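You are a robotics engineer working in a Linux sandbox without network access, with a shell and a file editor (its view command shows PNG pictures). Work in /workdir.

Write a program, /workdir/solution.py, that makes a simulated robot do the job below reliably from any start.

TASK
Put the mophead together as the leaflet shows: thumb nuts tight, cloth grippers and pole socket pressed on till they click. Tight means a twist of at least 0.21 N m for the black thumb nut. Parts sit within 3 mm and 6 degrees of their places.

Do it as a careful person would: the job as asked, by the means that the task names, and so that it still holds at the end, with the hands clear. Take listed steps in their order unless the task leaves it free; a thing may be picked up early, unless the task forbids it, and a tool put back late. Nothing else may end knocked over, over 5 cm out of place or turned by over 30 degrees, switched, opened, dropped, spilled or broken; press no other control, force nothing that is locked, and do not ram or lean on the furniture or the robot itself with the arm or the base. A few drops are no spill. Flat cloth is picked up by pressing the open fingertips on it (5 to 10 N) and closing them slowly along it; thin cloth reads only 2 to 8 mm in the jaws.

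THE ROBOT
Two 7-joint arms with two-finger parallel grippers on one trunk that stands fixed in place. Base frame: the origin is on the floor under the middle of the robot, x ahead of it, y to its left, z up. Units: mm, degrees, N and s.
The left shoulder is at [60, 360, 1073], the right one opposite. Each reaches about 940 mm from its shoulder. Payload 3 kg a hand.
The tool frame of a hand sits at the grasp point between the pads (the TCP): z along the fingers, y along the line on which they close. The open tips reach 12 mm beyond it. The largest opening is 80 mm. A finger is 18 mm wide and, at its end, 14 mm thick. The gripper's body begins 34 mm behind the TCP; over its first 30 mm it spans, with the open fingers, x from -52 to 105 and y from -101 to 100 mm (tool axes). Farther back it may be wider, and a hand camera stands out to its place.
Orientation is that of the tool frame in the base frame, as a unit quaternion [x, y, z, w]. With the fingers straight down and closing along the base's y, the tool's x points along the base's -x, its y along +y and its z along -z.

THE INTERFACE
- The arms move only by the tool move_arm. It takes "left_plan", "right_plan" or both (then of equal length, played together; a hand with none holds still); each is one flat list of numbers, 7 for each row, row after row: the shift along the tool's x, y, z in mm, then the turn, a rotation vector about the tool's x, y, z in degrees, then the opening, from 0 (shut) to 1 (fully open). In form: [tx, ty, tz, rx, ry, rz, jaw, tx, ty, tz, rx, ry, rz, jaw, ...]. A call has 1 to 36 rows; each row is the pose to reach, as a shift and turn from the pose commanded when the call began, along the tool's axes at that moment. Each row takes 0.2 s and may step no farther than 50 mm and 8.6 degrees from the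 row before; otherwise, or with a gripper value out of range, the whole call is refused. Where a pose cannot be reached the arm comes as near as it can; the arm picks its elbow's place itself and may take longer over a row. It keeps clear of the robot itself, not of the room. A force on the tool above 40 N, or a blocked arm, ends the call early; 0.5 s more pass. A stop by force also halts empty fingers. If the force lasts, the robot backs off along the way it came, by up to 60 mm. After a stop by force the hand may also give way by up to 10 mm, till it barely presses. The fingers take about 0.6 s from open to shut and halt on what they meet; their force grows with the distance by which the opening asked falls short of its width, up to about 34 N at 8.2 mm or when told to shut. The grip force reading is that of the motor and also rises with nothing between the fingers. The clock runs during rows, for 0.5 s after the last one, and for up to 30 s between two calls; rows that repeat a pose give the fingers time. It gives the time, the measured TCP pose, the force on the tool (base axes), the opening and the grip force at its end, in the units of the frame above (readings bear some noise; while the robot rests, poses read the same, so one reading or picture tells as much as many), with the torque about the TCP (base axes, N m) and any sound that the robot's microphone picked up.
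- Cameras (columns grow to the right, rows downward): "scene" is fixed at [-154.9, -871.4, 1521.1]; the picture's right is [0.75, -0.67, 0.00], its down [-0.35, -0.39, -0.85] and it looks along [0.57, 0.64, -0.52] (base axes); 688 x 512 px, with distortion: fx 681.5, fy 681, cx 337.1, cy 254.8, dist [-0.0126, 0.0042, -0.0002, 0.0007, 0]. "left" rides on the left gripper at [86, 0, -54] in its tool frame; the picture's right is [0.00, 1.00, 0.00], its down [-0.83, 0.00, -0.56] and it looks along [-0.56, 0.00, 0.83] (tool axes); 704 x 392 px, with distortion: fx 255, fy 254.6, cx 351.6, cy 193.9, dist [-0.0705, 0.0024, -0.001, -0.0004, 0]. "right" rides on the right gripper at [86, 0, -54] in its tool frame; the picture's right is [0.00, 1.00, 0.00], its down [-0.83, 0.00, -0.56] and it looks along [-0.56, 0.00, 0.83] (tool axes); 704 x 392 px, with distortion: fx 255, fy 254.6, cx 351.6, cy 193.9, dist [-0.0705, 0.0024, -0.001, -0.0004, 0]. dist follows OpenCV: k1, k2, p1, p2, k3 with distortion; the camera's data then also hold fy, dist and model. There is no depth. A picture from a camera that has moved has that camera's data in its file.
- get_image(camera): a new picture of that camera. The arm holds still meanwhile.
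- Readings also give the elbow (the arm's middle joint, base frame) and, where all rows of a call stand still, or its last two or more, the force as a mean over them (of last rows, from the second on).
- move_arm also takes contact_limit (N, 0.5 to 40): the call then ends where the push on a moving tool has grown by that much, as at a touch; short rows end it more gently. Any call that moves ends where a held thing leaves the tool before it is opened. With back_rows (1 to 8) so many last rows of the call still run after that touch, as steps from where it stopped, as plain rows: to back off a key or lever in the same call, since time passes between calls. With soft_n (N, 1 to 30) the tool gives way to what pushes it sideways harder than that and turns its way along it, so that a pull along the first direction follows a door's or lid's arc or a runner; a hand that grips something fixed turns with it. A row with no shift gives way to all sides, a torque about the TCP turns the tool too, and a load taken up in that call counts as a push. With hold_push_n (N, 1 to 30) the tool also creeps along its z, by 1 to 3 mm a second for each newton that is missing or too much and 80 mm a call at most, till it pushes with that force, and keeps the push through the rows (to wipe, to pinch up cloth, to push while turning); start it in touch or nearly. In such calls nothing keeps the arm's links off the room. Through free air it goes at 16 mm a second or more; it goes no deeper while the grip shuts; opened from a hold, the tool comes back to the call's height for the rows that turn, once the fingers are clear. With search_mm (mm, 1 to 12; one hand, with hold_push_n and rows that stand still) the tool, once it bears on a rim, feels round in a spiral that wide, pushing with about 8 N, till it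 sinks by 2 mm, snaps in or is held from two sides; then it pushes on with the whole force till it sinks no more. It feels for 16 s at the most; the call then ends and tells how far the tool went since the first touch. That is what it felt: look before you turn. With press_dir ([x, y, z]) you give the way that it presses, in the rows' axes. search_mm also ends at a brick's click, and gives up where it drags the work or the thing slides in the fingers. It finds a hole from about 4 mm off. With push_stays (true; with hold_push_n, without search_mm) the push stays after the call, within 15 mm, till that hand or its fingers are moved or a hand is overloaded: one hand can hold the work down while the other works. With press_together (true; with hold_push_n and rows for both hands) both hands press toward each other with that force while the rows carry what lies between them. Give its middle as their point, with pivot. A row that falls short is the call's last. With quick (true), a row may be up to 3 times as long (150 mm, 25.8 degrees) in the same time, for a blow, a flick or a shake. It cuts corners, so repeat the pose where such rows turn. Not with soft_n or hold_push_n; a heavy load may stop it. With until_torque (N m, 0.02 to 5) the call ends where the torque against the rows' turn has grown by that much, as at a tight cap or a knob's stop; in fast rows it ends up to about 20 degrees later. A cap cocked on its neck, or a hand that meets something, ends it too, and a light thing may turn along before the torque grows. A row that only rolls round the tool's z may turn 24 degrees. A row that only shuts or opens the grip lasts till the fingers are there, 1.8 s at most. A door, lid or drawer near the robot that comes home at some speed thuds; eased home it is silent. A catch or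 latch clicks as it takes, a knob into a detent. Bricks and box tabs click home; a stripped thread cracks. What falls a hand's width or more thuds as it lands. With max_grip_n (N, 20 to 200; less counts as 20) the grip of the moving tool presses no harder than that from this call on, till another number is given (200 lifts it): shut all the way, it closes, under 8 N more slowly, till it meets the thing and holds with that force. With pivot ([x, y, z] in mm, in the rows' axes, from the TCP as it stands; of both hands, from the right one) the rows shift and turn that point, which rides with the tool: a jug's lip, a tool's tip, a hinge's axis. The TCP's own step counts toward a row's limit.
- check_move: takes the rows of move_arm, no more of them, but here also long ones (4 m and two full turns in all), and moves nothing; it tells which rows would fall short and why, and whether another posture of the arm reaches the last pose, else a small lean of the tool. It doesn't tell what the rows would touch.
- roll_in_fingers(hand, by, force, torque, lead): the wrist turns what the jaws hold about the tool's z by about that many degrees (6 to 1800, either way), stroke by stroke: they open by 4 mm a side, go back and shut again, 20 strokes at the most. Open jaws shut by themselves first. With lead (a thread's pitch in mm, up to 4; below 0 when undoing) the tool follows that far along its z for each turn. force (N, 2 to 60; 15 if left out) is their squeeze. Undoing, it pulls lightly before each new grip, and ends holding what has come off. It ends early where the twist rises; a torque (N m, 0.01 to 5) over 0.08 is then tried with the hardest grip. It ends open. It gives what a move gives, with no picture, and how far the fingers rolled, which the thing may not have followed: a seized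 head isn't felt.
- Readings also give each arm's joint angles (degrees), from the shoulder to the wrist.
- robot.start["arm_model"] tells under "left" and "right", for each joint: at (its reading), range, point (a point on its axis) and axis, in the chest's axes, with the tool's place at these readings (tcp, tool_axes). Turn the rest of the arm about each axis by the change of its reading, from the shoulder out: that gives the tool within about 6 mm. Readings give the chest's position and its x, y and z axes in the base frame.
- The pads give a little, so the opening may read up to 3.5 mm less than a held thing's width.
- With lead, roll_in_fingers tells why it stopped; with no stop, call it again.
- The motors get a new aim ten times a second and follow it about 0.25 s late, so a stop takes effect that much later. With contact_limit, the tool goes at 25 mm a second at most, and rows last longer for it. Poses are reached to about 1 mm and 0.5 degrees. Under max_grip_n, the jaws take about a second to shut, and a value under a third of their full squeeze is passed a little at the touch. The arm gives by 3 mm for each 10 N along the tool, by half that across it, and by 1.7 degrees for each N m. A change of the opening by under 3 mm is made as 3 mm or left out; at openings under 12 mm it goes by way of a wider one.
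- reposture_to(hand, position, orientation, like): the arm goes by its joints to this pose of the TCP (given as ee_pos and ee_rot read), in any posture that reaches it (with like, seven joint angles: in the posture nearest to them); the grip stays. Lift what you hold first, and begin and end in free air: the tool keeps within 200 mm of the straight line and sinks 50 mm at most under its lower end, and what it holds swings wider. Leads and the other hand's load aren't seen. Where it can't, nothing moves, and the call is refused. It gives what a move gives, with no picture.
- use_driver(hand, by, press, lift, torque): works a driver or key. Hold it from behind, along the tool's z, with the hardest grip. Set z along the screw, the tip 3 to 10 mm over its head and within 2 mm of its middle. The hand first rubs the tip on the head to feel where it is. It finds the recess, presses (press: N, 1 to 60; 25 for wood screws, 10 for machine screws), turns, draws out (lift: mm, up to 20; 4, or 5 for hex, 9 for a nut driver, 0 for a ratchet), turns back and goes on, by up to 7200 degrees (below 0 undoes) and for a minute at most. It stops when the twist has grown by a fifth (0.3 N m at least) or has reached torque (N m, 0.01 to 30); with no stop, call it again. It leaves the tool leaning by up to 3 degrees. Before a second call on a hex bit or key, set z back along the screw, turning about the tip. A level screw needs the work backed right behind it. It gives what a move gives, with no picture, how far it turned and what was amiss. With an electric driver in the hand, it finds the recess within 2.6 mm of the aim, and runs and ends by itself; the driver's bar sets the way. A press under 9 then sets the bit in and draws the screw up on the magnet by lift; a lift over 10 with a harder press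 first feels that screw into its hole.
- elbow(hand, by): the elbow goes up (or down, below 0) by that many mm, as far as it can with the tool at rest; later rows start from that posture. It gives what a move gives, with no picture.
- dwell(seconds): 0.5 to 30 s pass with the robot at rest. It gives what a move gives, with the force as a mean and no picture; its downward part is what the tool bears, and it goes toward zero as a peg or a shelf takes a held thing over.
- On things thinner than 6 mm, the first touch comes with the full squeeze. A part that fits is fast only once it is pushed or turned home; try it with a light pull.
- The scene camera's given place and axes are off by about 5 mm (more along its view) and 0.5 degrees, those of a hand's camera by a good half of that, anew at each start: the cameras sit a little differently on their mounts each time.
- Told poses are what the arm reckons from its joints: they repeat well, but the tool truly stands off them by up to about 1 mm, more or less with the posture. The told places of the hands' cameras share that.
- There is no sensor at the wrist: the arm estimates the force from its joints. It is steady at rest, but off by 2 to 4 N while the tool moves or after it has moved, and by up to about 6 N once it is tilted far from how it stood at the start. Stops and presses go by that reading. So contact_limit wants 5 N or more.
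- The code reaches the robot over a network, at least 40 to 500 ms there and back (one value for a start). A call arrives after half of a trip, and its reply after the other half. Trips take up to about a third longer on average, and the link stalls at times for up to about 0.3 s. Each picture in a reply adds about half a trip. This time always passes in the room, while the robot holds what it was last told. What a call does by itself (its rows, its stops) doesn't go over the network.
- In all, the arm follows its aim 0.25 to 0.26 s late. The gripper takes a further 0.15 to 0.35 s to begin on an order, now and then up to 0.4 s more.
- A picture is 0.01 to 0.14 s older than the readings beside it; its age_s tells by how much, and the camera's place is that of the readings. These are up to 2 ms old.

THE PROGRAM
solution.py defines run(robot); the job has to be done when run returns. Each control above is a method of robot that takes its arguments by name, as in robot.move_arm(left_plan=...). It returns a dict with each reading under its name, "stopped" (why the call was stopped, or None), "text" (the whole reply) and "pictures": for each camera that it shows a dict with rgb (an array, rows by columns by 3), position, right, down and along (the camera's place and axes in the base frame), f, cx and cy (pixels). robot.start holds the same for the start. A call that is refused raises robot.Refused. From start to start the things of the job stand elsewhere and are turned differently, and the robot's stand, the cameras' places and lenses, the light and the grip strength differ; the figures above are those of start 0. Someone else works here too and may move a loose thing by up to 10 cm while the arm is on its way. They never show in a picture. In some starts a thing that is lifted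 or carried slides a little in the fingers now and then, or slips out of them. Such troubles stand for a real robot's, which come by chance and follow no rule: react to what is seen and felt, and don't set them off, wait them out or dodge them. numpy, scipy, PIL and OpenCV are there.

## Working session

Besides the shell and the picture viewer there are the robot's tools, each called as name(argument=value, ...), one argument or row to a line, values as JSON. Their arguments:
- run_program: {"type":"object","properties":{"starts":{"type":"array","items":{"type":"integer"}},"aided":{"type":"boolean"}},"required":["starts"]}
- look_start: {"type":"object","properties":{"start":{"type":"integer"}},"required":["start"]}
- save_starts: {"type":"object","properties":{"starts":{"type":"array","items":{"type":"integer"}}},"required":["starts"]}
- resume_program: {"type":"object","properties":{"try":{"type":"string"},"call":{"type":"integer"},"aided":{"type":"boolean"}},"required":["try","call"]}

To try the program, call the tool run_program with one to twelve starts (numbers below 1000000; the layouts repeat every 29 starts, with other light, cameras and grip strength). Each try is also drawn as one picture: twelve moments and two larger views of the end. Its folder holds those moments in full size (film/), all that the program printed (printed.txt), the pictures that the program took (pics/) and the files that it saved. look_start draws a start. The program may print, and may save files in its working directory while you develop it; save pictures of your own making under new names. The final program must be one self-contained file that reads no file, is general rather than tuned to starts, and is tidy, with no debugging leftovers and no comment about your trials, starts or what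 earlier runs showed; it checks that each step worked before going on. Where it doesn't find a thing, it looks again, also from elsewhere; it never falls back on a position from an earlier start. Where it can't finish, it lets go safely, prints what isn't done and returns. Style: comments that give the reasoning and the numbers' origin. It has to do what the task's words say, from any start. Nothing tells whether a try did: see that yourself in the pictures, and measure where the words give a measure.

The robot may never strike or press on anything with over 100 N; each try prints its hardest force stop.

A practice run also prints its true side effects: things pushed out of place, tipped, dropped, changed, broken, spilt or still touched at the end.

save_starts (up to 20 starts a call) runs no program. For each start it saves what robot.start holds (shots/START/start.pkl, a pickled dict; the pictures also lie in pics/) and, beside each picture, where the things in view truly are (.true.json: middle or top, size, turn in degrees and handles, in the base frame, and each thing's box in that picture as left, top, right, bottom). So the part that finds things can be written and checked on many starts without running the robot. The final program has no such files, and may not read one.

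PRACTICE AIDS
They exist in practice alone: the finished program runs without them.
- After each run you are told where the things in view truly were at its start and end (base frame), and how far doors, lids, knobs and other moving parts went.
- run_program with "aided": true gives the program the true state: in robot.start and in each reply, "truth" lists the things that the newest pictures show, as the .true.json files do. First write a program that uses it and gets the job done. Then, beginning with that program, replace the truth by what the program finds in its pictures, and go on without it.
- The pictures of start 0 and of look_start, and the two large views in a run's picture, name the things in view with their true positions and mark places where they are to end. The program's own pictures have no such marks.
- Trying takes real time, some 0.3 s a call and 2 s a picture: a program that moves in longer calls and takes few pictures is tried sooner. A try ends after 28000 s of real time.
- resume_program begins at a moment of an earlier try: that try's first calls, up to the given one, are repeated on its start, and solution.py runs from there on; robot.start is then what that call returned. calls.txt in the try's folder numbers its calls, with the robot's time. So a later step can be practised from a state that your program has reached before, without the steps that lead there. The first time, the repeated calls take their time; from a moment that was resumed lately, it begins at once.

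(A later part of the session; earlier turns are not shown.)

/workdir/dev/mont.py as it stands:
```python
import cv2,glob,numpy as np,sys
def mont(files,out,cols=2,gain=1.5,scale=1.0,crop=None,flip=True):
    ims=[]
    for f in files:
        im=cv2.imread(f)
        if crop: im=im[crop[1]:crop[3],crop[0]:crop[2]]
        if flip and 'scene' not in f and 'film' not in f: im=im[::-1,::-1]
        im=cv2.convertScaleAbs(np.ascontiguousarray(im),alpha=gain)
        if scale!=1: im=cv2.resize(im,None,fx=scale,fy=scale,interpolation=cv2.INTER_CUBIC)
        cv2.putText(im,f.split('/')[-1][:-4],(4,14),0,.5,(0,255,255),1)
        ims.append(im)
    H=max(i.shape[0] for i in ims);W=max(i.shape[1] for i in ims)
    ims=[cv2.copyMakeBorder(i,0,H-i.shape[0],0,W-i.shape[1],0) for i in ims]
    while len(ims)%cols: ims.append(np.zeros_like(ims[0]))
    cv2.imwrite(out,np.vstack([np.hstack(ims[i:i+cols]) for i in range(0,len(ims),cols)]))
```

run_program(
  starts=[1,2,3,4,5,6,7,8,9,10,11,12],
  aided=true,
)

```text
start 1: the program ran to its end; ended at 69 s after 52 calls; force stops 0; side effects: none; picture: runs/016_start1/film.png
truly, at the start (base frame, mm): mop frame middle [483.0, 62.0, 764.0], turned -91.0 degrees; swivel post middle [384.0, 273.0, 768.0], turned -180.0 degrees; keeper plate middle [370.0, 102.0, 756.0], turned -91.0 degrees; yellow marker ring middle [443.0, -141.0, 746.0], turned 48.0 degrees; pole socket middle [589.0, 54.0, 754.0], turned -35.0 degrees; black thumb nut middle [359.0, -28.0, 746.0], turned 118.0 degrees; black thumb nut middle [276.0, 142.0, 746.0], turned 90.0 degrees; cloth gripper middle [484.0, 337.0, 748.0], turned 62.0 degrees; cloth gripper middle [596.0, 251.0, 748.0], turned 77.0 degrees; cloth gripper middle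 [293.0, -126.0, 748.0], turned -12.0 degrees; cloth gripper middle [580.0, -28.0, 748.0], turned -84.0 degrees; new filter middle [550.0, 390.0, 770.0], turned -90.0 degrees; wooden rest middle [370.0, 102.0, 746.0], turned -91.0 degrees; vacuum motor unit middle [630.0, 500.0, 808.0], turned -90.0 degrees; scrap tray middle [660.0, 355.0, 755.0], turned -90.0 degrees; mophead leaflet middle [744.0, 65.0, 873.0], turned -89.0 degrees
truly, at the end (base frame, mm): mop frame middle [483.0, 62.0, 764.0], turned -91.0 degrees; swivel post middle [384.0, 273.0, 768.0], turned -180.0 degrees; keeper plate middle [370.0, 102.0, 756.0], turned -91.0 degrees; yellow marker ring middle [443.0, -141.0, 746.0], turned 48.0 degrees; pole socket middle [589.0, 54.0, 754.0], turned -35.0 degrees; black thumb nut middle [359.0, -28.0, 746.0], turned 118.0 degrees; black thumb nut middle [276.0, 142.0, 746.0], turned 90.0 degrees; cloth gripper middle [484.0, 337.0, 748.0], turned 62.0 degrees; cloth gripper middle [596.0, 251.0, 748.0], turned 77.0 degrees; cloth gripper middle [293.0, -126.0, 748.0], turned -12.0 degrees; cloth gripper middle [580.0, -28.0, 748.0], turned -84.0 degrees; vacuum motor unit middle [630.0, 500.0, 808.0], turned -90.0 degrees; new filter middle [550.0, 390.0, 770.0], turned -90.0 degrees; dosing cup middle [555.0, 695.0, 768.0], turned -90.0 degrees; clogged filter middle [700.0, 590.0, 770.0], turned -90.0 degrees; scrap tray middle [660.0, 355.0, 755.0], turned -90.0 degrees

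start 2: the program ran to its end; ended at 77 s after 52 calls; force stops 0; side effects: none; picture: runs/016_start2/film.png
truly, at the start (base frame, mm): mop frame middle [524.0, 119.0, 764.0], turned -93.0 degrees; swivel post middle [527.0, 361.0, 768.0], turned 91.0 degrees; keeper plate middle [410.0, 102.0, 756.0], turned -96.0 degrees; yellow marker ring middle [364.0, -59.0, 746.0], turned -105.0 degrees; pole socket middle [333.0, 36.0, 754.0], turned -101.0 degrees; black thumb nut middle [399.0, 269.0, 746.0], turned -119.0 degrees; black thumb nut middle [330.0, -112.0, 746.0], turned 120.0 degrees; cloth gripper middle [343.0, 197.0, 748.0], turned 39.0 degrees; cloth gripper middle [648.0, 243.0, 748.0], turned -67.0 degrees; cloth gripper middle [578.0, 350.0, 748.0], turned 28.0 degrees; cloth gripper middle [510.0, -75.0, 748.0], turned 133.0 degrees; mophead leaflet middle [802.0, 82.0, 873.0], turned -91.0 degrees; new filter middle [600.0, 440.0, 770.0], turned -90.0 degrees; vacuum motor unit middle [680.0, 550.0, 808.0], turned -90.0 degrees; scrap tray middle [710.0, 405.0, 755.0], turned -90.0 degrees; crevice nozzle middle [830.0, 370.0, 762.0], turned -90.0 degrees
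truly, at the end (base frame, mm): mop frame middle [524.0, 119.0, 764.0], turned -93.0 degrees; swivel post middle [527.0, 361.0, 768.0], turned 91.0 degrees; keeper plate middle [410.0, 102.0, 756.0], turned -96.0 degrees; yellow marker ring middle [364.0, -59.0, 746.0], turned -105.0 degrees; pole socket middle [333.0, 36.0, 754.0], turned -101.0 degrees; black thumb nut middle [399.0, 269.0, 746.0], turned -119.0 degrees; black thumb nut middle [330.0, -112.0, 746.0], turned 120.0 degrees; cloth gripper middle [343.0, 197.0, 748.0], turned 39.0 degrees; cloth gripper middle [648.0, 243.0, 748.0], turned -67.0 degrees; cloth gripper middle [578.0, 350.0, 748.0], turned 28.0 degrees; cloth gripper middle [510.0, -75.0, 748.0], turned 133.0 degrees; new filter middle [600.0, 440.0, 770.0], turned -90.0 degrees; vacuum motor unit middle [680.0, 550.0, 808.0], turned -90.0 degrees; dosing cup middle [605.0, 745.0, 768.0], turned -90.0 degrees; scrap tray middle [710.0, 405.0, 755.0], turned -90.0 degrees

start 3: the program ran to its end; ended at 66 s after 52 calls; force stops 0; side effects: none; picture: runs/016_start3/film.png
truly, at the start (base frame, mm): mop frame middle [590.0, 5.0, 764.0], turned -90.0 degrees; swivel post middle [683.0, 176.0, 768.0], turned 98.0 degrees; keeper plate middle [479.0, -18.0, 756.0], turned -90.0 degrees; yellow marker ring middle [497.0, -128.0, 746.0], turned -80.0 degrees; pole socket middle [695.0, -23.0, 754.0], turned -38.0 degrees; black thumb nut middle [609.0, 183.0, 746.0], turned -99.0 degrees; black thumb nut middle [446.0, -205.0, 746.0], turned -21.0 degrees; cloth gripper middle [391.0, 84.0, 748.0], turned 97.0 degrees; cloth gripper middle [520.0, 221.0, 748.0], turned 171.0 degrees; cloth gripper middle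 [384.0, -80.0, 748.0], turned -149.0 degrees; cloth gripper middle [518.0, -184.0, 748.0], turned 35.0 degrees; new filter middle [650.0, 340.0, 770.0], turned -90.0 degrees; scrap tray middle [760.0, 305.0, 755.0], turned -90.0 degrees; mophead leaflet middle [844.0, 11.0, 873.0], turned -90.0 degrees; crevice nozzle middle [880.0, 270.0, 762.0], turned -90.0 degrees; vacuum motor unit middle [730.0, 450.0, 808.0], turned -90.0 degrees
truly, at the end (base frame, mm): mop frame middle [590.0, 5.0, 764.0], turned -90.0 degrees; swivel post middle [683.0, 176.0, 768.0], turned 98.0 degrees; keeper plate middle [479.0, -18.0, 756.0], turned -90.0 degrees; yellow marker ring middle [497.0, -128.0, 746.0], turned -80.0 degrees; pole socket middle [695.0, -23.0, 754.0], turned -38.0 degrees; black thumb nut middle [609.0, 183.0, 746.0], turned -99.0 degrees; black thumb nut middle [446.0, -205.0, 746.0], turned -21.0 degrees; cloth gripper middle [391.0, 84.0, 748.0], turned 97.0 degrees; cloth gripper middle [520.0, 221.0, 748.0], turned 171.0 degrees; cloth gripper middle [384.0, -80.0, 748.0], turned -149.0 degrees; cloth gripper middle [518.0, -184.0, 748.0], turned 35.0 degrees; dosing cup middle [655.0, 645.0, 768.0], turned -90.0 degrees; new filter middle [650.0, 340.0, 770.0], turned -90.0 degrees; vacuum motor unit middle [730.0, 450.0, 808.0], turned -90.0 degrees

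start 4: the program ran to its end; ended at 80 s after 52 calls; force stops 0; side effects: none; picture: runs/016_start4/film.png
truly, at the start (base frame, mm): mop frame middle [558.0, 35.0, 764.0], turned 97.0 degrees; swivel post middle [331.0, 240.0, 768.0], turned 94.0 degrees; keeper plate middle [400.0, 38.0, 756.0], turned -88.0 degrees; yellow marker ring middle [409.0, -97.0, 746.0], turned 11.0 degrees; pole socket middle [573.0, -158.0, 754.0], turned -79.0 degrees; black thumb nut middle [430.0, 256.0, 746.0], turned 126.0 degrees; black thumb nut middle [337.0, -91.0, 746.0], turned -9.0 degrees; cloth gripper middle [430.0, 356.0, 748.0], turned 26.0 degrees; cloth gripper middle [629.0, 230.0, 748.0], turned -143.0 degrees; cloth gripper middle [529.0, 214.0, 748.0], turned 120.0 degrees; cloth gripper middle [328.0, -1.0, 748.0], turned -124.0 degrees; new filter middle [600.0, 390.0, 770.0], turned -90.0 degrees; mophead leaflet middle [778.0, 30.0, 873.0], turned -90.0 degrees; wooden rest middle [400.0, 38.0, 746.0], turned -88.0 degrees; scrap tray middle [710.0, 355.0, 755.0], turned -90.0 degrees; vacuum motor unit middle [680.0, 500.0, 808.0], turned -90.0 degrees
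truly, at the end (base frame, mm): mop frame middle [558.0, 35.0, 764.0], turned 97.0 degrees; swivel post middle [331.0, 240.0, 768.0], turned 94.0 degrees; keeper plate middle [400.0, 38.0, 756.0], turned -88.0 degrees; yellow marker ring middle [409.0, -97.0, 746.0], turned 11.0 degrees; pole socket middle [573.0, -158.0, 754.0], turned -79.0 degrees; black thumb nut middle [430.0, 256.0, 746.0], turned 126.0 degrees; black thumb nut middle [337.0, -91.0, 746.0], turned -9.0 degrees; cloth gripper middle [430.0, 356.0, 748.0], turned 26.0 degrees; cloth gripper middle [629.0, 230.0, 748.0], turned -143.0 degrees; cloth gripper middle [529.0, 214.0, 748.0], turned 120.0 degrees; cloth gripper middle [328.0, -1.0, 748.0], turned -124.0 degrees; new filter middle [600.0, 390.0, 770.0], turned -90.0 degrees; vacuum motor unit middle [680.0, 500.0, 808.0], turned -90.0 degrees; dosing cup middle [605.0, 695.0, 768.0], turned -90.0 degrees; clogged filter middle [750.0, 590.0, 770.0], turned -90.0 degrees

start 5: the program ran to its end; ended at 73 s after 49 calls; force stops 0; side effects: none; picture: runs/016_start5/film.png
truly, at the start (base frame, mm): mop frame middle [530.0, -65.0, 764.0], turned -84.0 degrees; swivel post middle [528.0, 208.0, 768.0], turned -44.0 degrees; keeper plate middle [416.0, -119.0, 756.0], turned -98.0 degrees; yellow marker ring middle [331.0, -115.0, 746.0], turned -34.0 degrees; pole socket middle [458.0, -301.0, 754.0], turned -153.0 degrees; black thumb nut middle [427.0, 5.0, 746.0], turned 104.0 degrees; black thumb nut middle [334.0, 32.0, 746.0], turned 6.0 degrees; cloth gripper middle [591.0, 116.0, 748.0], turned -18.0 degrees; cloth gripper middle [395.0, 189.0, 748.0], turned 95.0 degrees; cloth gripper middle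 [631.0, 19.0, 748.0], turned 130.0 degrees; cloth gripper middle [337.0, -203.0, 748.0], turned -92.0 degrees; new filter middle [600.0, 240.0, 770.0], turned -90.0 degrees; scrap tray middle [710.0, 205.0, 755.0], turned -90.0 degrees; vacuum motor unit middle [680.0, 350.0, 808.0], turned -90.0 degrees; crevice nozzle middle [830.0, 170.0, 762.0], turned -90.0 degrees; foam sleeve middle [830.0, 240.0, 762.0], turned -90.0 degrees
truly, at the end (base frame, mm): mop frame middle [530.0, -65.0, 764.0], turned -84.0 degrees; swivel post middle [528.0, 208.0, 768.0], turned -44.0 degrees; keeper plate middle [416.0, -119.0, 756.0], turned -98.0 degrees; yellow marker ring middle [331.0, -115.0, 746.0], turned -34.0 degrees; pole socket middle [458.0, -301.0, 754.0], turned -153.0 degrees; black thumb nut middle [427.0, 5.0, 746.0], turned 104.0 degrees; black thumb nut middle [334.0, 32.0, 746.0], turned 6.0 degrees; cloth gripper middle [591.0, 116.0, 748.0], turned -18.0 degrees; cloth gripper middle [395.0, 189.0, 748.0], turned 95.0 degrees; cloth gripper middle [631.0, 19.0, 748.0], turned 130.0 degrees; cloth gripper middle [337.0, -203.0, 748.0], turned -92.0 degrees; dosing cup middle [605.0, 545.0, 768.0], turned -90.0 degrees; vacuum motor unit middle [680.0, 350.0, 808.0], turned -90.0 degrees; new filter middle [600.0, 240.0, 770.0], turned -90.0 degrees; clogged filter middle [750.0, 440.0, 770.0], turned -90.0 degrees

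start 6: the program ran to its end; ended at 64 s after 49 calls; force stops 0; side effects: none; picture: runs/016_start6/film.png
truly, at the start (base frame, mm): mop frame middle [643.0, -85.0, 764.0], turned 90.0 degrees; swivel post middle [622.0, 174.0, 768.0], turned -51.0 degrees; keeper plate middle [460.0, -45.0, 756.0], turned -90.0 degrees; yellow marker ring middle [474.0, 90.0, 746.0], turned 4.0 degrees; pole socket middle [508.0, -233.0, 754.0], turned -49.0 degrees; black thumb nut middle [616.0, 107.0, 746.0], turned -15.0 degrees; black thumb nut middle [525.0, 84.0, 746.0], turned 58.0 degrees; cloth gripper middle [549.0, -96.0, 748.0], turned 44.0 degrees; cloth gripper middle [479.0, -143.0, 748.0], turned 73.0 degrees; cloth gripper middle [430.0, -231.0, 748.0], turned 27.0 degrees; cloth gripper middle [518.0, 26.0, 748.0], turned -25.0 degrees; new filter middle [650.0, 290.0, 770.0], turned -90.0 degrees; wooden rest middle [460.0, -45.0, 746.0], turned -90.0 degrees; mophead leaflet middle [837.0, -39.0, 873.0], turned -88.0 degrees; vacuum motor unit middle [730.0, 400.0, 808.0], turned -90.0 degrees; scrap tray middle [760.0, 255.0, 755.0], turned -90.0 degrees
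truly, at the end (base frame, mm): mop frame middle [643.0, -85.0, 764.0], turned 90.0 degrees; swivel post middle [622.0, 174.0, 768.0], turned -51.0 degrees; keeper plate middle [460.0, -45.0, 756.0], turned -90.0 degrees; yellow marker ring middle [474.0, 90.0, 746.0], turned 4.0 degrees; pole socket middle [508.0, -233.0, 754.0], turned -49.0 degrees; black thumb nut middle [616.0, 107.0, 746.0], turned -15.0 degrees; black thumb nut middle [525.0, 84.0, 746.0], turned 58.0 degrees; cloth gripper middle [549.0, -96.0, 748.0], turned 44.0 degrees; cloth gripper middle [479.0, -143.0, 748.0], turned 73.0 degrees; cloth gripper middle [430.0, -231.0, 748.0], turned 27.0 degrees; cloth gripper middle [518.0, 26.0, 748.0], turned -25.0 degrees; dosing cup middle [655.0, 595.0, 768.0], turned -90.0 degrees
short left [643. -85. 970.] 91.75378363886942

start 7: the program ran to its end; ended at 72 s after 52 calls; force stops 0; side effects: none; picture: runs/016_start7/film.png
truly, at the start (base frame, mm): mop frame middle [630.0, -4.0, 764.0], turned -88.0 degrees; swivel post middle [494.0, 118.0, 768.0], turned -97.0 degrees; keeper plate middle [481.0, -40.0, 756.0], turned -119.0 degrees; yellow marker ring middle [598.0, -208.0, 746.0], turned 96.0 degrees; pole socket middle [738.0, -187.0, 754.0], turned -21.0 degrees; black thumb nut middle [439.0, 118.0, 746.0], turned 101.0 degrees; black thumb nut middle [468.0, -173.0, 746.0], turned -112.0 degrees; cloth gripper middle [738.0, -47.0, 748.0], turned -1.0 degrees; cloth gripper middle [734.0, 163.0, 748.0], turned 60.0 degrees; cloth gripper middle [504.0, 308.0, 748.0], turned 55.0 degrees; cloth gripper middle [735.0, 30.0, 748.0], turned -168.0 degrees; new filter middle [700.0, 340.0, 770.0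], turned -90.0 degrees; wooden rest middle [481.0, -40.0, 746.0], turned -119.0 degrees; vacuum motor unit middle [780.0, 450.0, 808.0], turned -90.0 degrees; scrap tray middle [810.0, 305.0, 755.0], turned -90.0 degrees; mophead leaflet middle [896.0, 3.0, 873.0], turned -88.0 degrees
truly, at the end (base frame, mm): mop frame middle [630.0, -4.0, 764.0], turned -88.0 degrees; swivel post middle [494.0, 118.0, 768.0], turned -97.0 degrees; keeper plate middle [481.0, -40.0, 756.0], turned -119.0 degrees; yellow marker ring middle [598.0, -208.0, 746.0], turned 96.0 degrees; pole socket middle [738.0, -187.0, 754.0], turned -21.0 degrees; black thumb nut middle [439.0, 118.0, 746.0], turned 101.0 degrees; black thumb nut middle [468.0, -173.0, 746.0], turned -112.0 degrees; cloth gripper middle [738.0, -47.0, 748.0], turned -1.0 degrees; cloth gripper middle [734.0, 163.0, 748.0], turned 60.0 degrees; cloth gripper middle [504.0, 308.0, 748.0], turned 55.0 degrees; cloth gripper middle [735.0, 30.0, 748.0], turned -168.0 degrees; dosing cup middle [705.0, 645.0, 768.0], turned -90.0 degrees
short left [630.  -4. 970.] 14.254020131368666
short right [630.  -4. 970.] 7.12199416384281

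start 8: the program ran to its end; ended at 60 s after 49 calls; force stops 0; side effects: none; picture: runs/016_start8/film.png
truly, at the start (base frame, mm): mop frame middle [575.0, -51.0, 764.0], turned 76.0 degrees; swivel post middle [541.0, 245.0, 768.0], turned 129.0 degrees; keeper plate middle [392.0, 48.0, 756.0], turned -73.0 degrees; yellow marker ring middle [542.0, -231.0, 746.0], turned -158.0 degrees; pole socket middle [427.0, -109.0, 754.0], turned 114.0 degrees; black thumb nut middle [315.0, 157.0, 746.0], turned -136.0 degrees; black thumb nut middle [396.0, 195.0, 746.0], turned -176.0 degrees; cloth gripper middle [569.0, 153.0, 748.0], turned -169.0 degrees; cloth gripper middle [313.0, 50.0, 748.0], turned 20.0 degrees; cloth gripper middle [424.0, -198.0, 748.0], turned 138.0 degrees; cloth gripper middle [347.0, -238.0, 748.0], turned -16.0 degrees; new filter middle [600.0, 290.0, 770.0], turned -90.0 degrees; scrap tray middle [710.0, 255.0, 755.0], turned -90.0 degrees; vacuum motor unit middle [680.0, 400.0, 808.0], turned -90.0 degrees; wooden rest middle [392.0, 48.0, 746.0], turned -73.0 degrees; mophead leaflet middle [793.0, -44.0, 873.0], turned -86.0 degrees
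truly, at the end (base frame, mm): mop frame middle [575.0, -51.0, 764.0], turned 76.0 degrees; swivel post middle [541.0, 245.0, 768.0], turned 129.0 degrees; keeper plate middle [392.0, 48.0, 756.0], turned -73.0 degrees; yellow marker ring middle [542.0, -231.0, 746.0], turned -158.0 degrees; pole socket middle [427.0, -109.0, 754.0], turned 114.0 degrees; black thumb nut middle [315.0, 157.0, 746.0], turned -136.0 degrees; black thumb nut middle [396.0, 195.0, 746.0], turned -176.0 degrees; cloth gripper middle [569.0, 153.0, 748.0], turned -169.0 degrees; cloth gripper middle [313.0, 50.0, 748.0], turned 20.0 degrees; cloth gripper middle [424.0, -198.0, 748.0], turned 138.0 degrees; cloth gripper middle [347.0, -238.0, 748.0], turned -16.0 degrees; dosing cup middle [605.0, 595.0, 768.0], turned -90.0 degrees; vacuum motor unit middle [680.0, 400.0, 808.0], turned -90.0 degrees; new filter middle [600.0, 290.0, 770.0], turned -90.0 degrees; clogged filter middle [750.0, 490.0, 770.0], turned -90.0 degrees

start 9: the program ran to its end; ended at 64 s after 49 calls; force stops 0; side effects: none; picture: runs/016_start9/film.png
truly, at the start (base frame, mm): mop frame middle [458.0, -22.0, 764.0], turned -90.0 degrees; swivel post middle [450.0, 206.0, 768.0], turned 179.0 degrees; keeper plate middle [369.0, -123.0, 756.0], turned -89.0 degrees; yellow marker ring middle [310.0, -14.0, 746.0], turned 115.0 degrees; pole socket middle [292.0, -174.0, 754.0], turned 125.0 degrees; black thumb nut middle [575.0, -182.0, 746.0], turned 137.0 degrees; black thumb nut middle [292.0, -254.0, 746.0], turned 32.0 degrees; cloth gripper middle [297.0, 186.0, 748.0], turned -169.0 degrees; cloth gripper middle [568.0, 21.0, 748.0], turned -104.0 degrees;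 cloth gripper middle [306.0, 64.0, 748.0], turned -162.0 degrees; cloth gripper middle [497.0, -272.0, 748.0], turned 59.0 degrees; new filter middle [550.0, 290.0, 770.0], turned -90.0 degrees; mophead leaflet middle [739.0, -44.0, 873.0], turned -88.0 degrees; wooden rest middle [369.0, -123.0, 746.0], turned -89.0 degrees; scrap tray middle [660.0, 255.0, 755.0], turned -90.0 degrees; vacuum motor unit middle [630.0, 400.0, 808.0], turned -90.0 degrees
truly, at the end (base frame, mm): mop frame middle [458.0, -22.0, 764.0], turned -90.0 degrees; swivel post middle [450.0, 206.0, 768.0], turned 179.0 degrees; keeper plate middle [369.0, -123.0, 756.0], turned -89.0 degrees; yellow marker ring middle [310.0, -14.0, 746.0], turned 115.0 degrees; pole socket middle [292.0, -174.0, 754.0], turned 125.0 degrees; black thumb nut middle [575.0, -182.0, 746.0], turned 137.0 degrees; black thumb nut middle [292.0, -254.0, 746.0], turned 32.0 degrees; cloth gripper middle [297.0, 186.0, 748.0], turned -169.0 degrees; cloth gripper middle [568.0, 21.0, 748.0], turned -104.0 degrees; cloth gripper middle [306.0, 64.0, 748.0], turned -162.0 degrees; cloth gripper middle [497.0, -272.0, 748.0], turned 59.0 degrees; dosing cup middle [555.0, 595.0, 768.0], turned -90.0 degrees; vacuum motor unit middle [630.0, 400.0, 808.0], turned -90.0 degrees; new filter middle [550.0, 290.0, 770.0], turned -90.0 degrees; clogged filter middle [700.0, 490.0, 770.0], turned -90.0 degrees; peg board middle [710.0, 605.0, 765.0], turned -90.0 degrees

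start 10: the program ran to its end; ended at 63 s after 49 calls; force stops 0; side effects: none; picture: runs/016_start10/film.png
truly, at the start (base frame, mm): mop frame middle [521.0, -60.0, 764.0], turned 98.0 degrees; swivel post middle [510.0, 179.0, 768.0], turned -136.0 degrees; keeper plate middle [408.0, 8.0, 756.0], turned -90.0 degrees; yellow marker ring middle [660.0, -68.0, 746.0], turned 40.0 degrees; pole socket middle [314.0, -125.0, 754.0], turned -142.0 degrees; black thumb nut middle [560.0, 251.0, 746.0], turned -155.0 degrees; black thumb nut middle [650.0, 21.0, 746.0], turned 87.0 degrees; cloth gripper middle [399.0, -132.0, 748.0], turned -102.0 degrees; cloth gripper middle [351.0, 149.0, 748.0], turned 162.0 degrees; cloth gripper middle [601.0, 167.0, 748.0], turned -164.0 degrees; cloth gripper middle [349.0, 23.0, 748.0], turned 32.0 degrees; new filter middle [600.0, 340.0, 770.0], turned -90.0 degrees; scrap tray middle [710.0, 305.0, 755.0], turned -90.0 degrees; vacuum motor unit middle [680.0, 450.0, 808.0], turned -90.0 degrees; crevice nozzle middle [830.0, 270.0, 762.0], turned -90.0 degrees; wooden rest middle [408.0, 8.0, 746.0], turned -90.0 degrees
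truly, at the end (base frame, mm): mop frame middle [521.0, -60.0, 764.0], turned 98.0 degrees; swivel post middle [510.0, 179.0, 768.0], turned -136.0 degrees; keeper plate middle [408.0, 8.0, 756.0], turned -90.0 degrees; yellow marker ring middle [660.0, -68.0, 746.0], turned 40.0 degrees; pole socket middle [314.0, -125.0, 754.0], turned -142.0 degrees; black thumb nut middle [560.0, 251.0, 746.0], turned -155.0 degrees; black thumb nut middle [650.0, 21.0, 746.0], turned 87.0 degrees; cloth gripper middle [399.0, -132.0, 748.0], turned -102.0 degrees; cloth gripper middle [351.0, 149.0, 748.0], turned 162.0 degrees; cloth gripper middle [601.0, 167.0, 748.0], turned -164.0 degrees; cloth gripper middle [349.0, 23.0, 748.0], turned 32.0 degrees; dosing cup middle [605.0, 645.0, 768.0], turned -90.0 degrees; vacuum motor unit middle [680.0, 450.0, 808.0], turned -90.0 degrees; new filter middle [600.0, 340.0, 770.0], turned -90.0 degrees; clogged filter middle [750.0, 540.0, 770.0], turned -90.0 degrees

start 11: the program ran to its end; ended at 68 s after 52 calls; force stops 0; side effects: none; picture: runs/016_start11/film.png
truly, at the start (base frame, mm): mop frame middle [514.0, -97.0, 764.0], turned -98.0 degrees; swivel post middle [505.0, 88.0, 768.0], turned 77.0 degrees; keeper plate middle [399.0, -91.0, 756.0], turned -89.0 degrees; yellow marker ring middle [614.0, -284.0, 746.0], turned 25.0 degrees; pole socket middle [647.0, -76.0, 754.0], turned 85.0 degrees; black thumb nut middle [647.0, 33.0, 746.0], turned -171.0 degrees; black thumb nut middle [330.0, -142.0, 746.0], turned 155.0 degrees; cloth gripper middle [339.0, -88.0, 748.0], turned 120.0 degrees; cloth gripper middle [338.0, 5.0, 748.0], turned 154.0 degrees; cloth gripper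 middle [372.0, 73.0, 748.0], turned 77.0 degrees; cloth gripper middle [411.0, -292.0, 748.0], turned 149.0 degrees; mophead leaflet middle [794.0, -116.0, 873.0], turned -93.0 degrees; new filter middle [600.0, 240.0, 770.0], turned -90.0 degrees; scrap tray middle [710.0, 205.0, 755.0], turned -90.0 degrees; wooden rest middle [399.0, -91.0, 746.0], turned -89.0 degrees; crevice nozzle middle [830.0, 170.0, 762.0], turned -90.0 degrees
truly, at the end (base frame, mm): mop frame middle [514.0, -97.0, 764.0], turned -98.0 degrees; swivel post middle [505.0, 88.0, 768.0], turned 77.0 degrees; keeper plate middle [399.0, -91.0, 756.0], turned -89.0 degrees; yellow marker ring middle [614.0, -284.0, 746.0], turned 25.0 degrees; pole socket middle [647.0, -76.0, 754.0], turned 85.0 degrees; black thumb nut middle [647.0, 33.0, 746.0], turned -171.0 degrees; black thumb nut middle [330.0, -142.0, 746.0], turned 155.0 degrees; cloth gripper middle [339.0, -88.0, 748.0], turned 120.0 degrees; cloth gripper middle [338.0, 5.0, 748.0], turned 154.0 degrees; cloth gripper middle [372.0, 73.0, 748.0], turned 77.0 degrees; cloth gripper middle [411.0, -292.0, 748.0], turned 149.0 degrees; dosing cup middle [605.0, 545.0, 768.0], turned -90.0 degrees; vacuum motor unit middle [680.0, 350.0, 808.0], turned -90.0 degrees; new filter middle [600.0, 240.0, 770.0], turned -90.0 degrees; clogged filter middle [750.0, 440.0, 770.0], turned -90.0 degrees

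start 12: the program ran to its end; ended at 65 s after 52 calls; force stops 0; side effects: none; picture: runs/016_start12/film.png
truly, at the start (base frame, mm): mop frame middle [625.0, 61.0, 764.0], turned 89.0 degrees; swivel post middle [557.0, 274.0, 768.0], turned -55.0 degrees; keeper plate middle [520.0, -45.0, 756.0], turned -77.0 degrees; yellow marker ring middle [407.0, -185.0, 746.0], turned -125.0 degrees; pole socket middle [497.0, -170.0, 754.0], turned 75.0 degrees; black thumb nut middle [477.0, 252.0, 746.0], turned 154.0 degrees; black thumb nut middle [426.0, -62.0, 746.0], turned -125.0 degrees; cloth gripper middle [403.0, 59.0, 748.0], turned 10.0 degrees; cloth gripper middle [415.0, 168.0, 748.0], turned 167.0 degrees; cloth gripper middle [628.0, 238.0, 748.0], turned -140.0 degrees; cloth gripper middle [587.0, -211.0, 748.0], turned 173.0 degrees; new filter middle [650.0, 340.0, 770.0], turned -90.0 degrees; wooden rest middle [520.0, -45.0, 746.0], turned -77.0 degrees; scrap tray middle [760.0, 305.0, 755.0], turned -90.0 degrees; vacuum motor unit middle [730.0, 450.0, 808.0], turned -90.0 degrees; mophead leaflet middle [879.0, -9.0, 873.0], turned -91.0 degrees
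truly, at the end (base frame, mm): mop frame middle [625.0, 61.0, 764.0], turned 89.0 degrees; swivel post middle [557.0, 274.0, 768.0], turned -55.0 degrees; keeper plate middle [520.0, -45.0, 756.0], turned -77.0 degrees; yellow marker ring middle [407.0, -185.0, 746.0], turned -125.0 degrees; pole socket middle [497.0, -170.0, 754.0], turned 75.0 degrees; black thumb nut middle [477.0, 252.0, 746.0], turned 154.0 degrees; black thumb nut middle [426.0, -62.0, 746.0], turned -125.0 degrees; cloth gripper middle [403.0, 59.0, 748.0], turned 10.0 degrees; cloth gripper middle [415.0, 168.0, 748.0], turned 167.0 degrees; cloth gripper middle [628.0, 238.0, 748.0], turned -140.0 degrees; cloth gripper middle [587.0, -211.0, 748.0], turned 173.0 degrees; dosing cup middle [655.0, 645.0, 768.0], turned -90.0 degrees; new filter middle [650.0, 340.0, 770.0], turned -90.0 degrees; vacuum motor unit middle [730.0, 450.0, 808.0], turned -90.0 degrees
short right [625.  61. 970.] 35.161861093315956
```

```bash
cd /workdir; ls runs/016_start1; python3 -c "
import sys;sys.path.insert(0,'dev')
from mont import *
fs=[]
for s in range(1,13):
    f=sorted(glob.glob(f'runs/016_start{s}/pics/*.png'))[3:]
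    fs.append(f[s%4])
mont(fs,'pics/a.png',cols=3,gain=1.0,scale=0.9)
"
```

```text
calls.txt
film
film.png
log.pkl
pics
printed.txt
solution.py
```

View /workdir/pics/a.png

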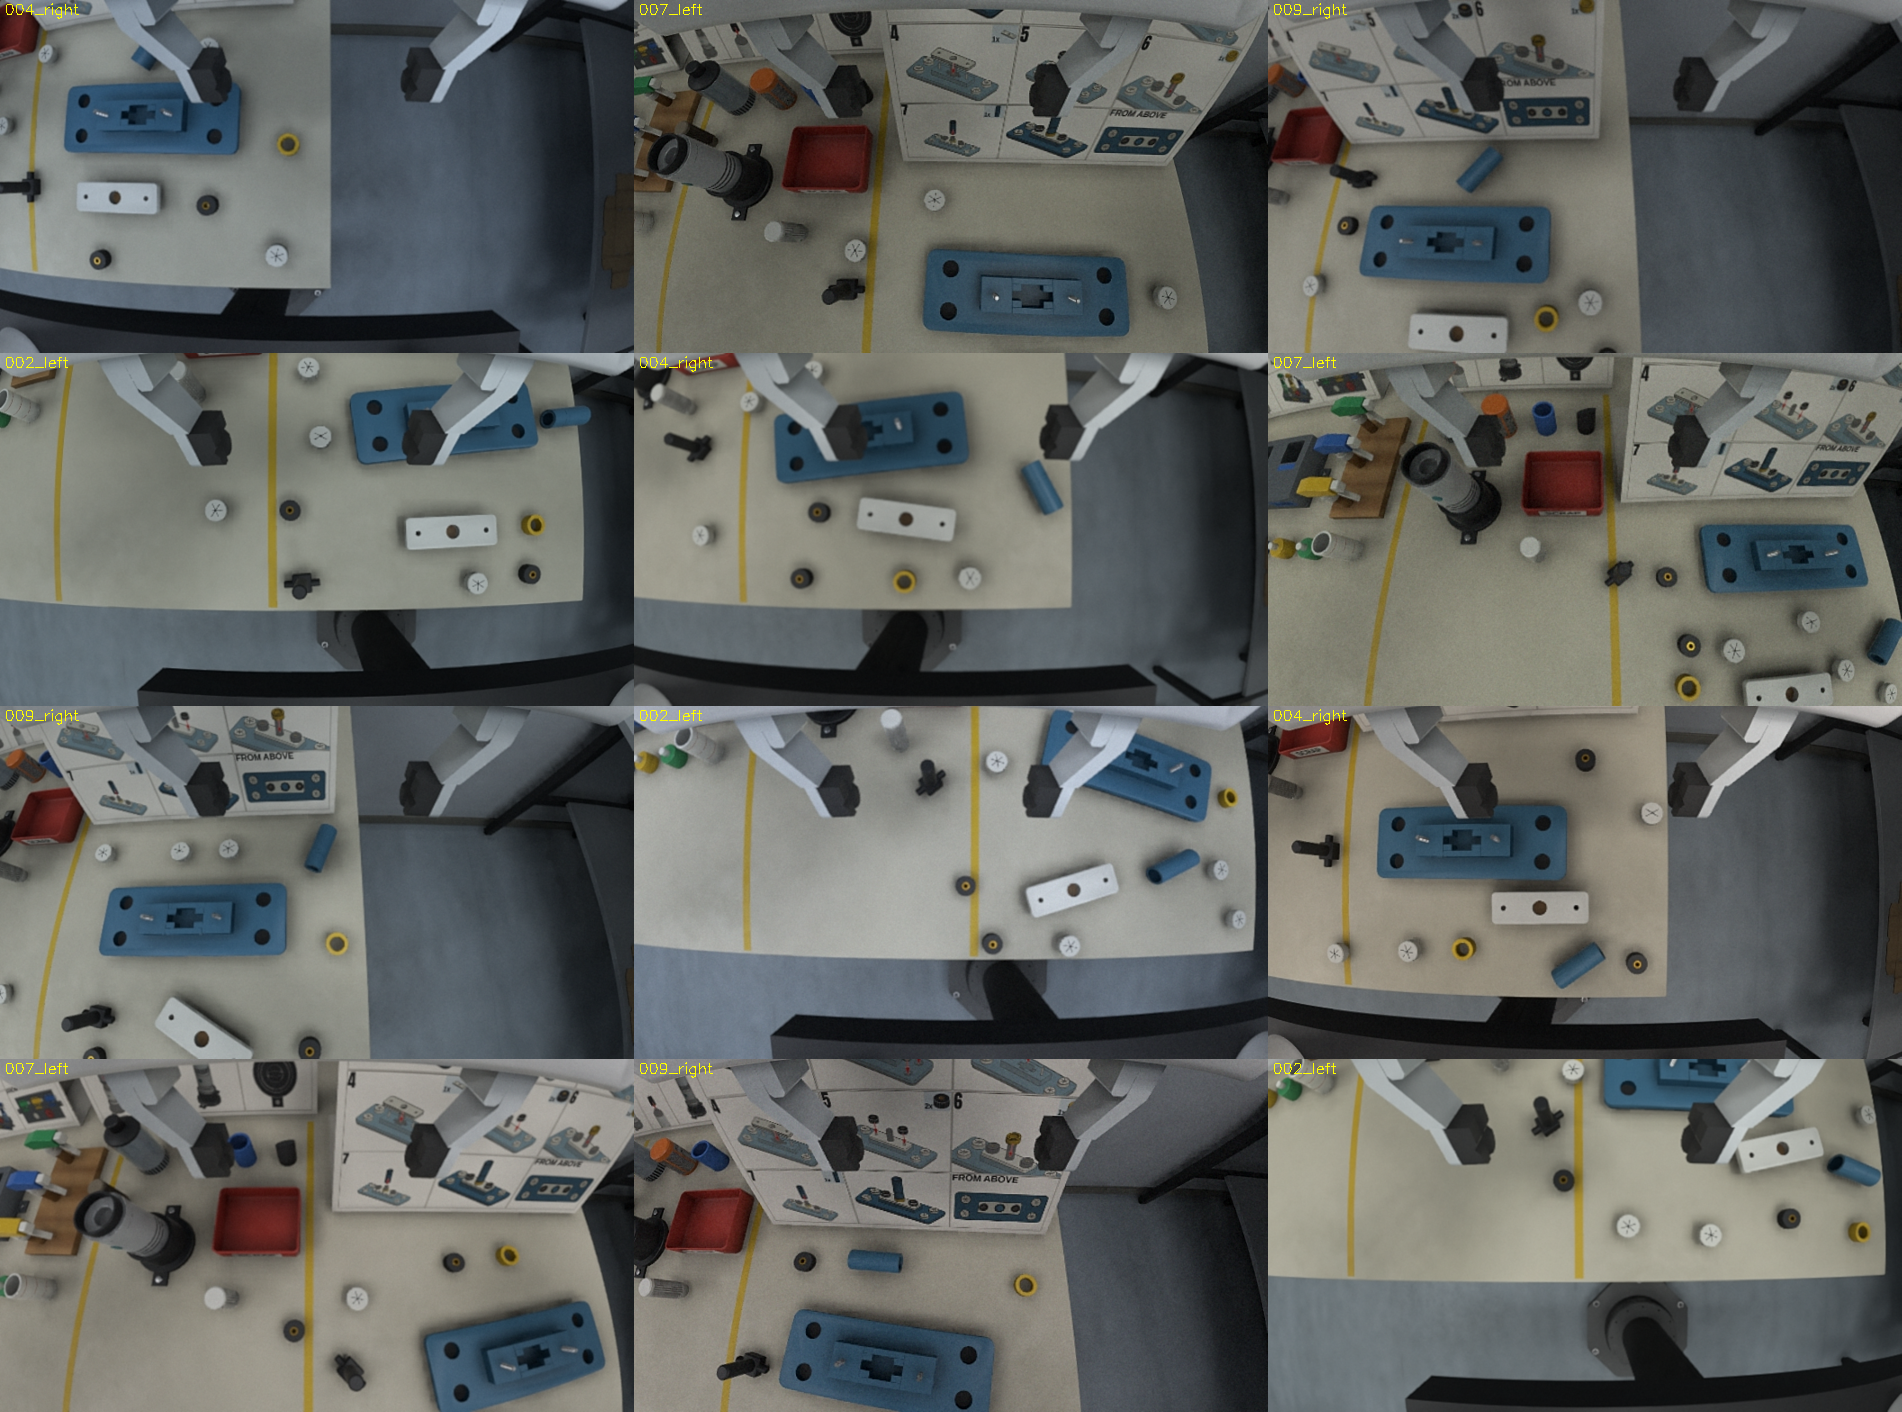

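```bash
cd /workdir; cat > dev/data.py <<'EOF'
import pickle,glob,json,cv2,numpy as np
from scipy.spatial.transform import Rotation as Rot
def load(run):
    log=pickle.load(open(f'/workdir/runs/{run}/log.pkl','rb'))
    fs=[f for f in sorted(glob.glob(f'/workdir/runs/{run}/pics/*.png'),key=lambda f:int(f.split('/')[-1].split('_')[0])) if not f.split('/')[-1].startswith('000')]
    assert len(fs)==len(log),(len(fs),len(log))
    for e,f in zip(log,fs):
        e['file']=f
    return log
def picture(f):
    j=json.load(open(f[:-4]+'.json'))
    j['rgb']=cv2.imread(f)[...,::-1].copy()
    return j
EOF
python3 -c "
import sys;sys.path.insert(0,'dev')
from data import *
rows=[]
for name in ('swivel post','cloth gripper','black thumb nut','yellow marker ring','pole socket'):
    ims=[]
    for s in range(1,13):
        for e in load(f'016_start{s}'):
            if e['tag']==name:
                im=cv2.imread(e['file'])[::-1,::-1]
                im=im[125:255,292:412] if name!='pole socket' else im[90:220,292:412]
                ims.append(cv2.resize(cv2.convertScaleAbs(np.ascontiguousarray(im),alpha=1.5),None,fx=2,fy=2,interpolation=cv2.INTER_CUBIC))
    rows.append(np.hstack(ims[:8]))
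cv2.imwrite('pics/a.png',np.vstack(rows))
"
```

```text
(no output)
```

View /workdir/pics/a.png

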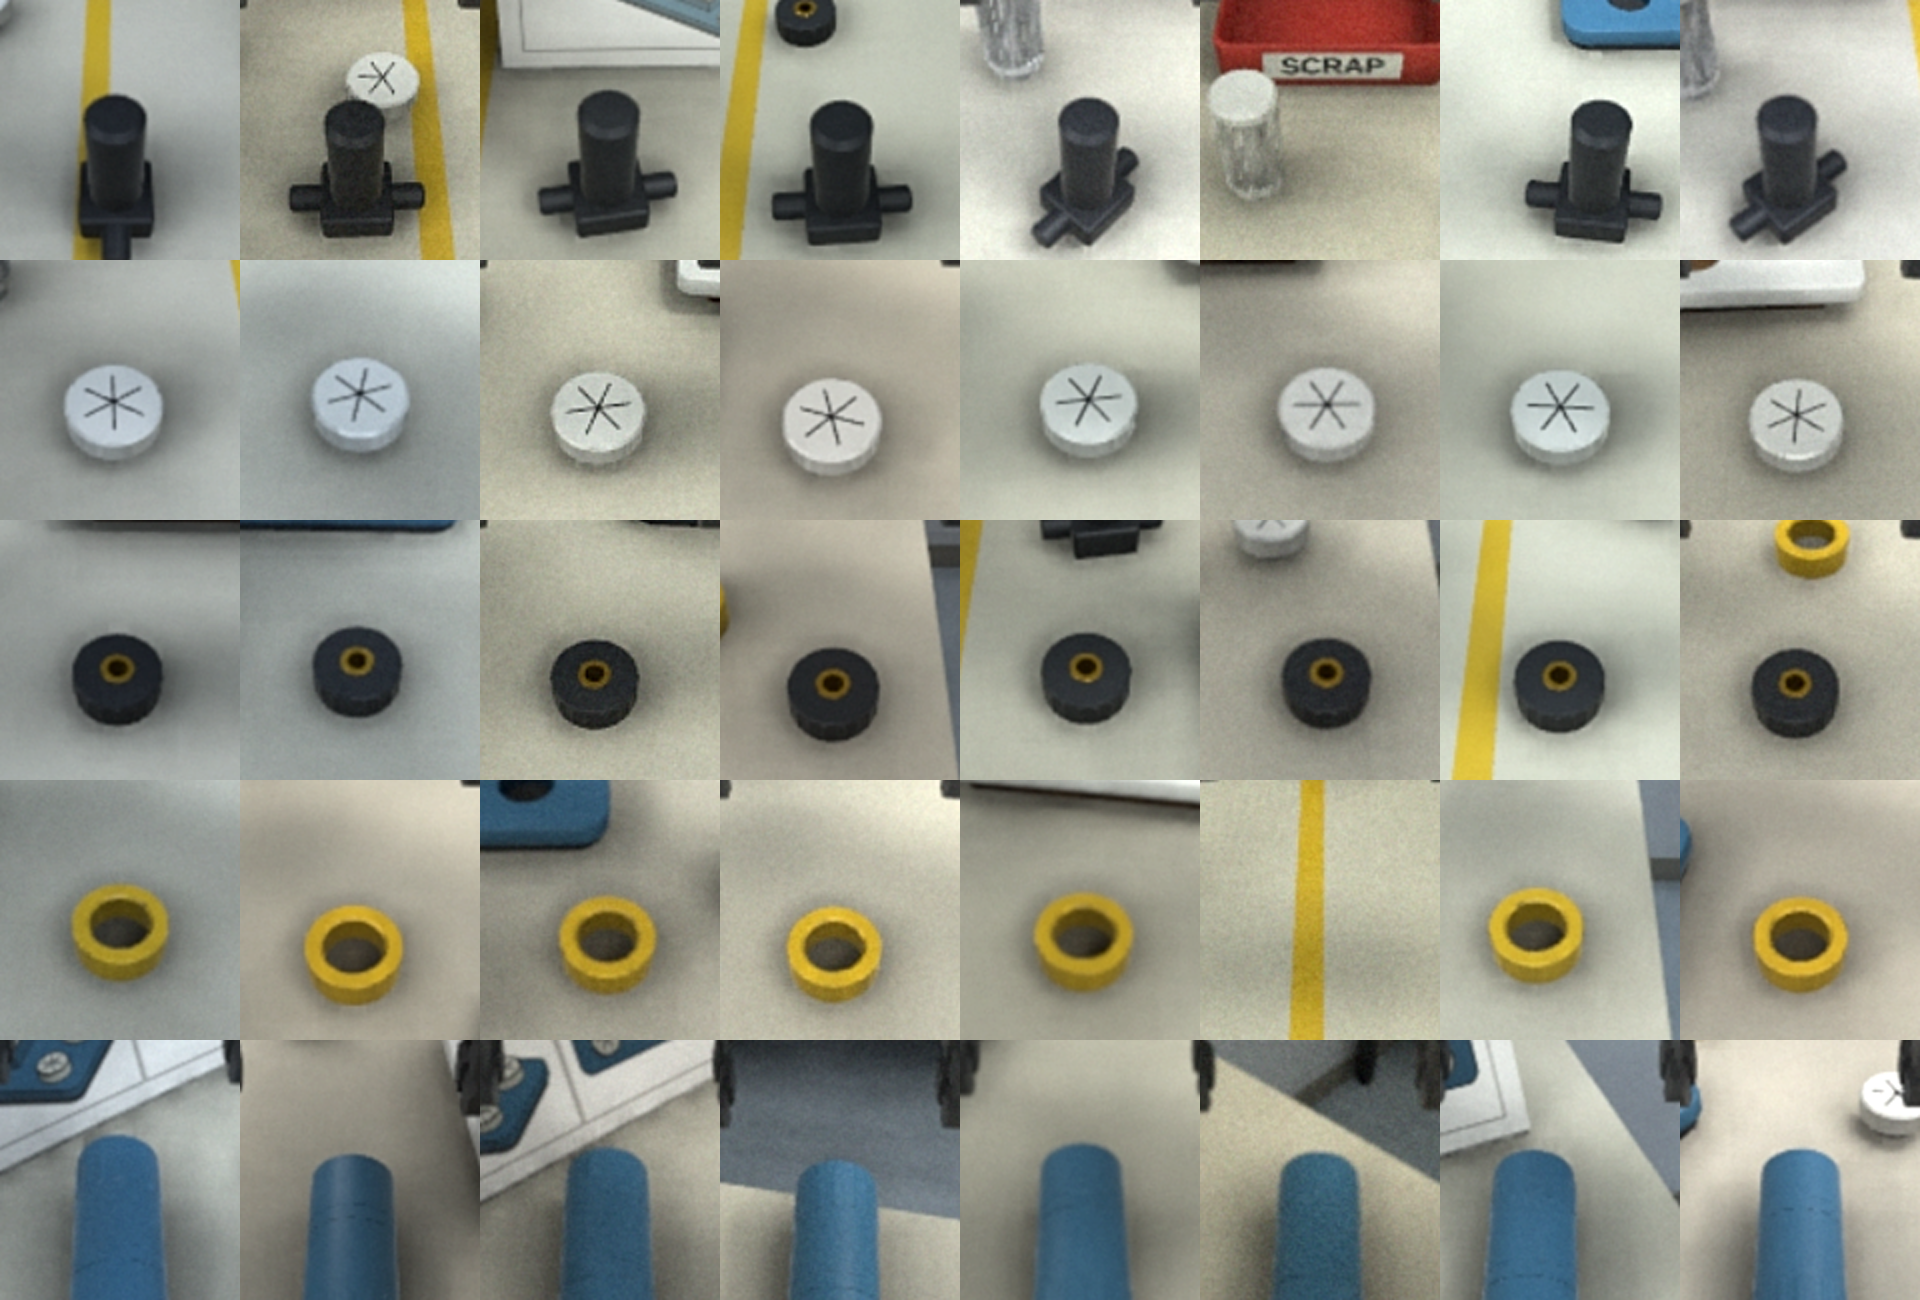

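```bash
cd /workdir; python3 -c "
import sys;sys.path.insert(0,'dev')
from data import *
L=load('016_start7'); e=[e for e in L if e['tag']=='calib'][3]
a=cv2.imread(e['file'])[::-1,::-1]
a=cv2.resize(cv2.convertScaleAbs(np.ascontiguousarray(a[0:260,100:604]),alpha=1.7),None,fx=3,fy=3,interpolation=cv2.INTER_CUBIC)
L=load('016_start4'); e=[e for e in L if e['tag']=='calib'][5]
b=cv2.imread(e['file'])[::-1,::-1]
b=cv2.resize(cv2.convertScaleAbs(np.ascontiguousarray(b[100:330,100:604]),alpha=1.7),None,fx=3,fy=3,interpolation=cv2.INTER_CUBIC)
cv2.imwrite('pics/a.png',np.vstack([a,b]))
"
```

```text
(no output)
```

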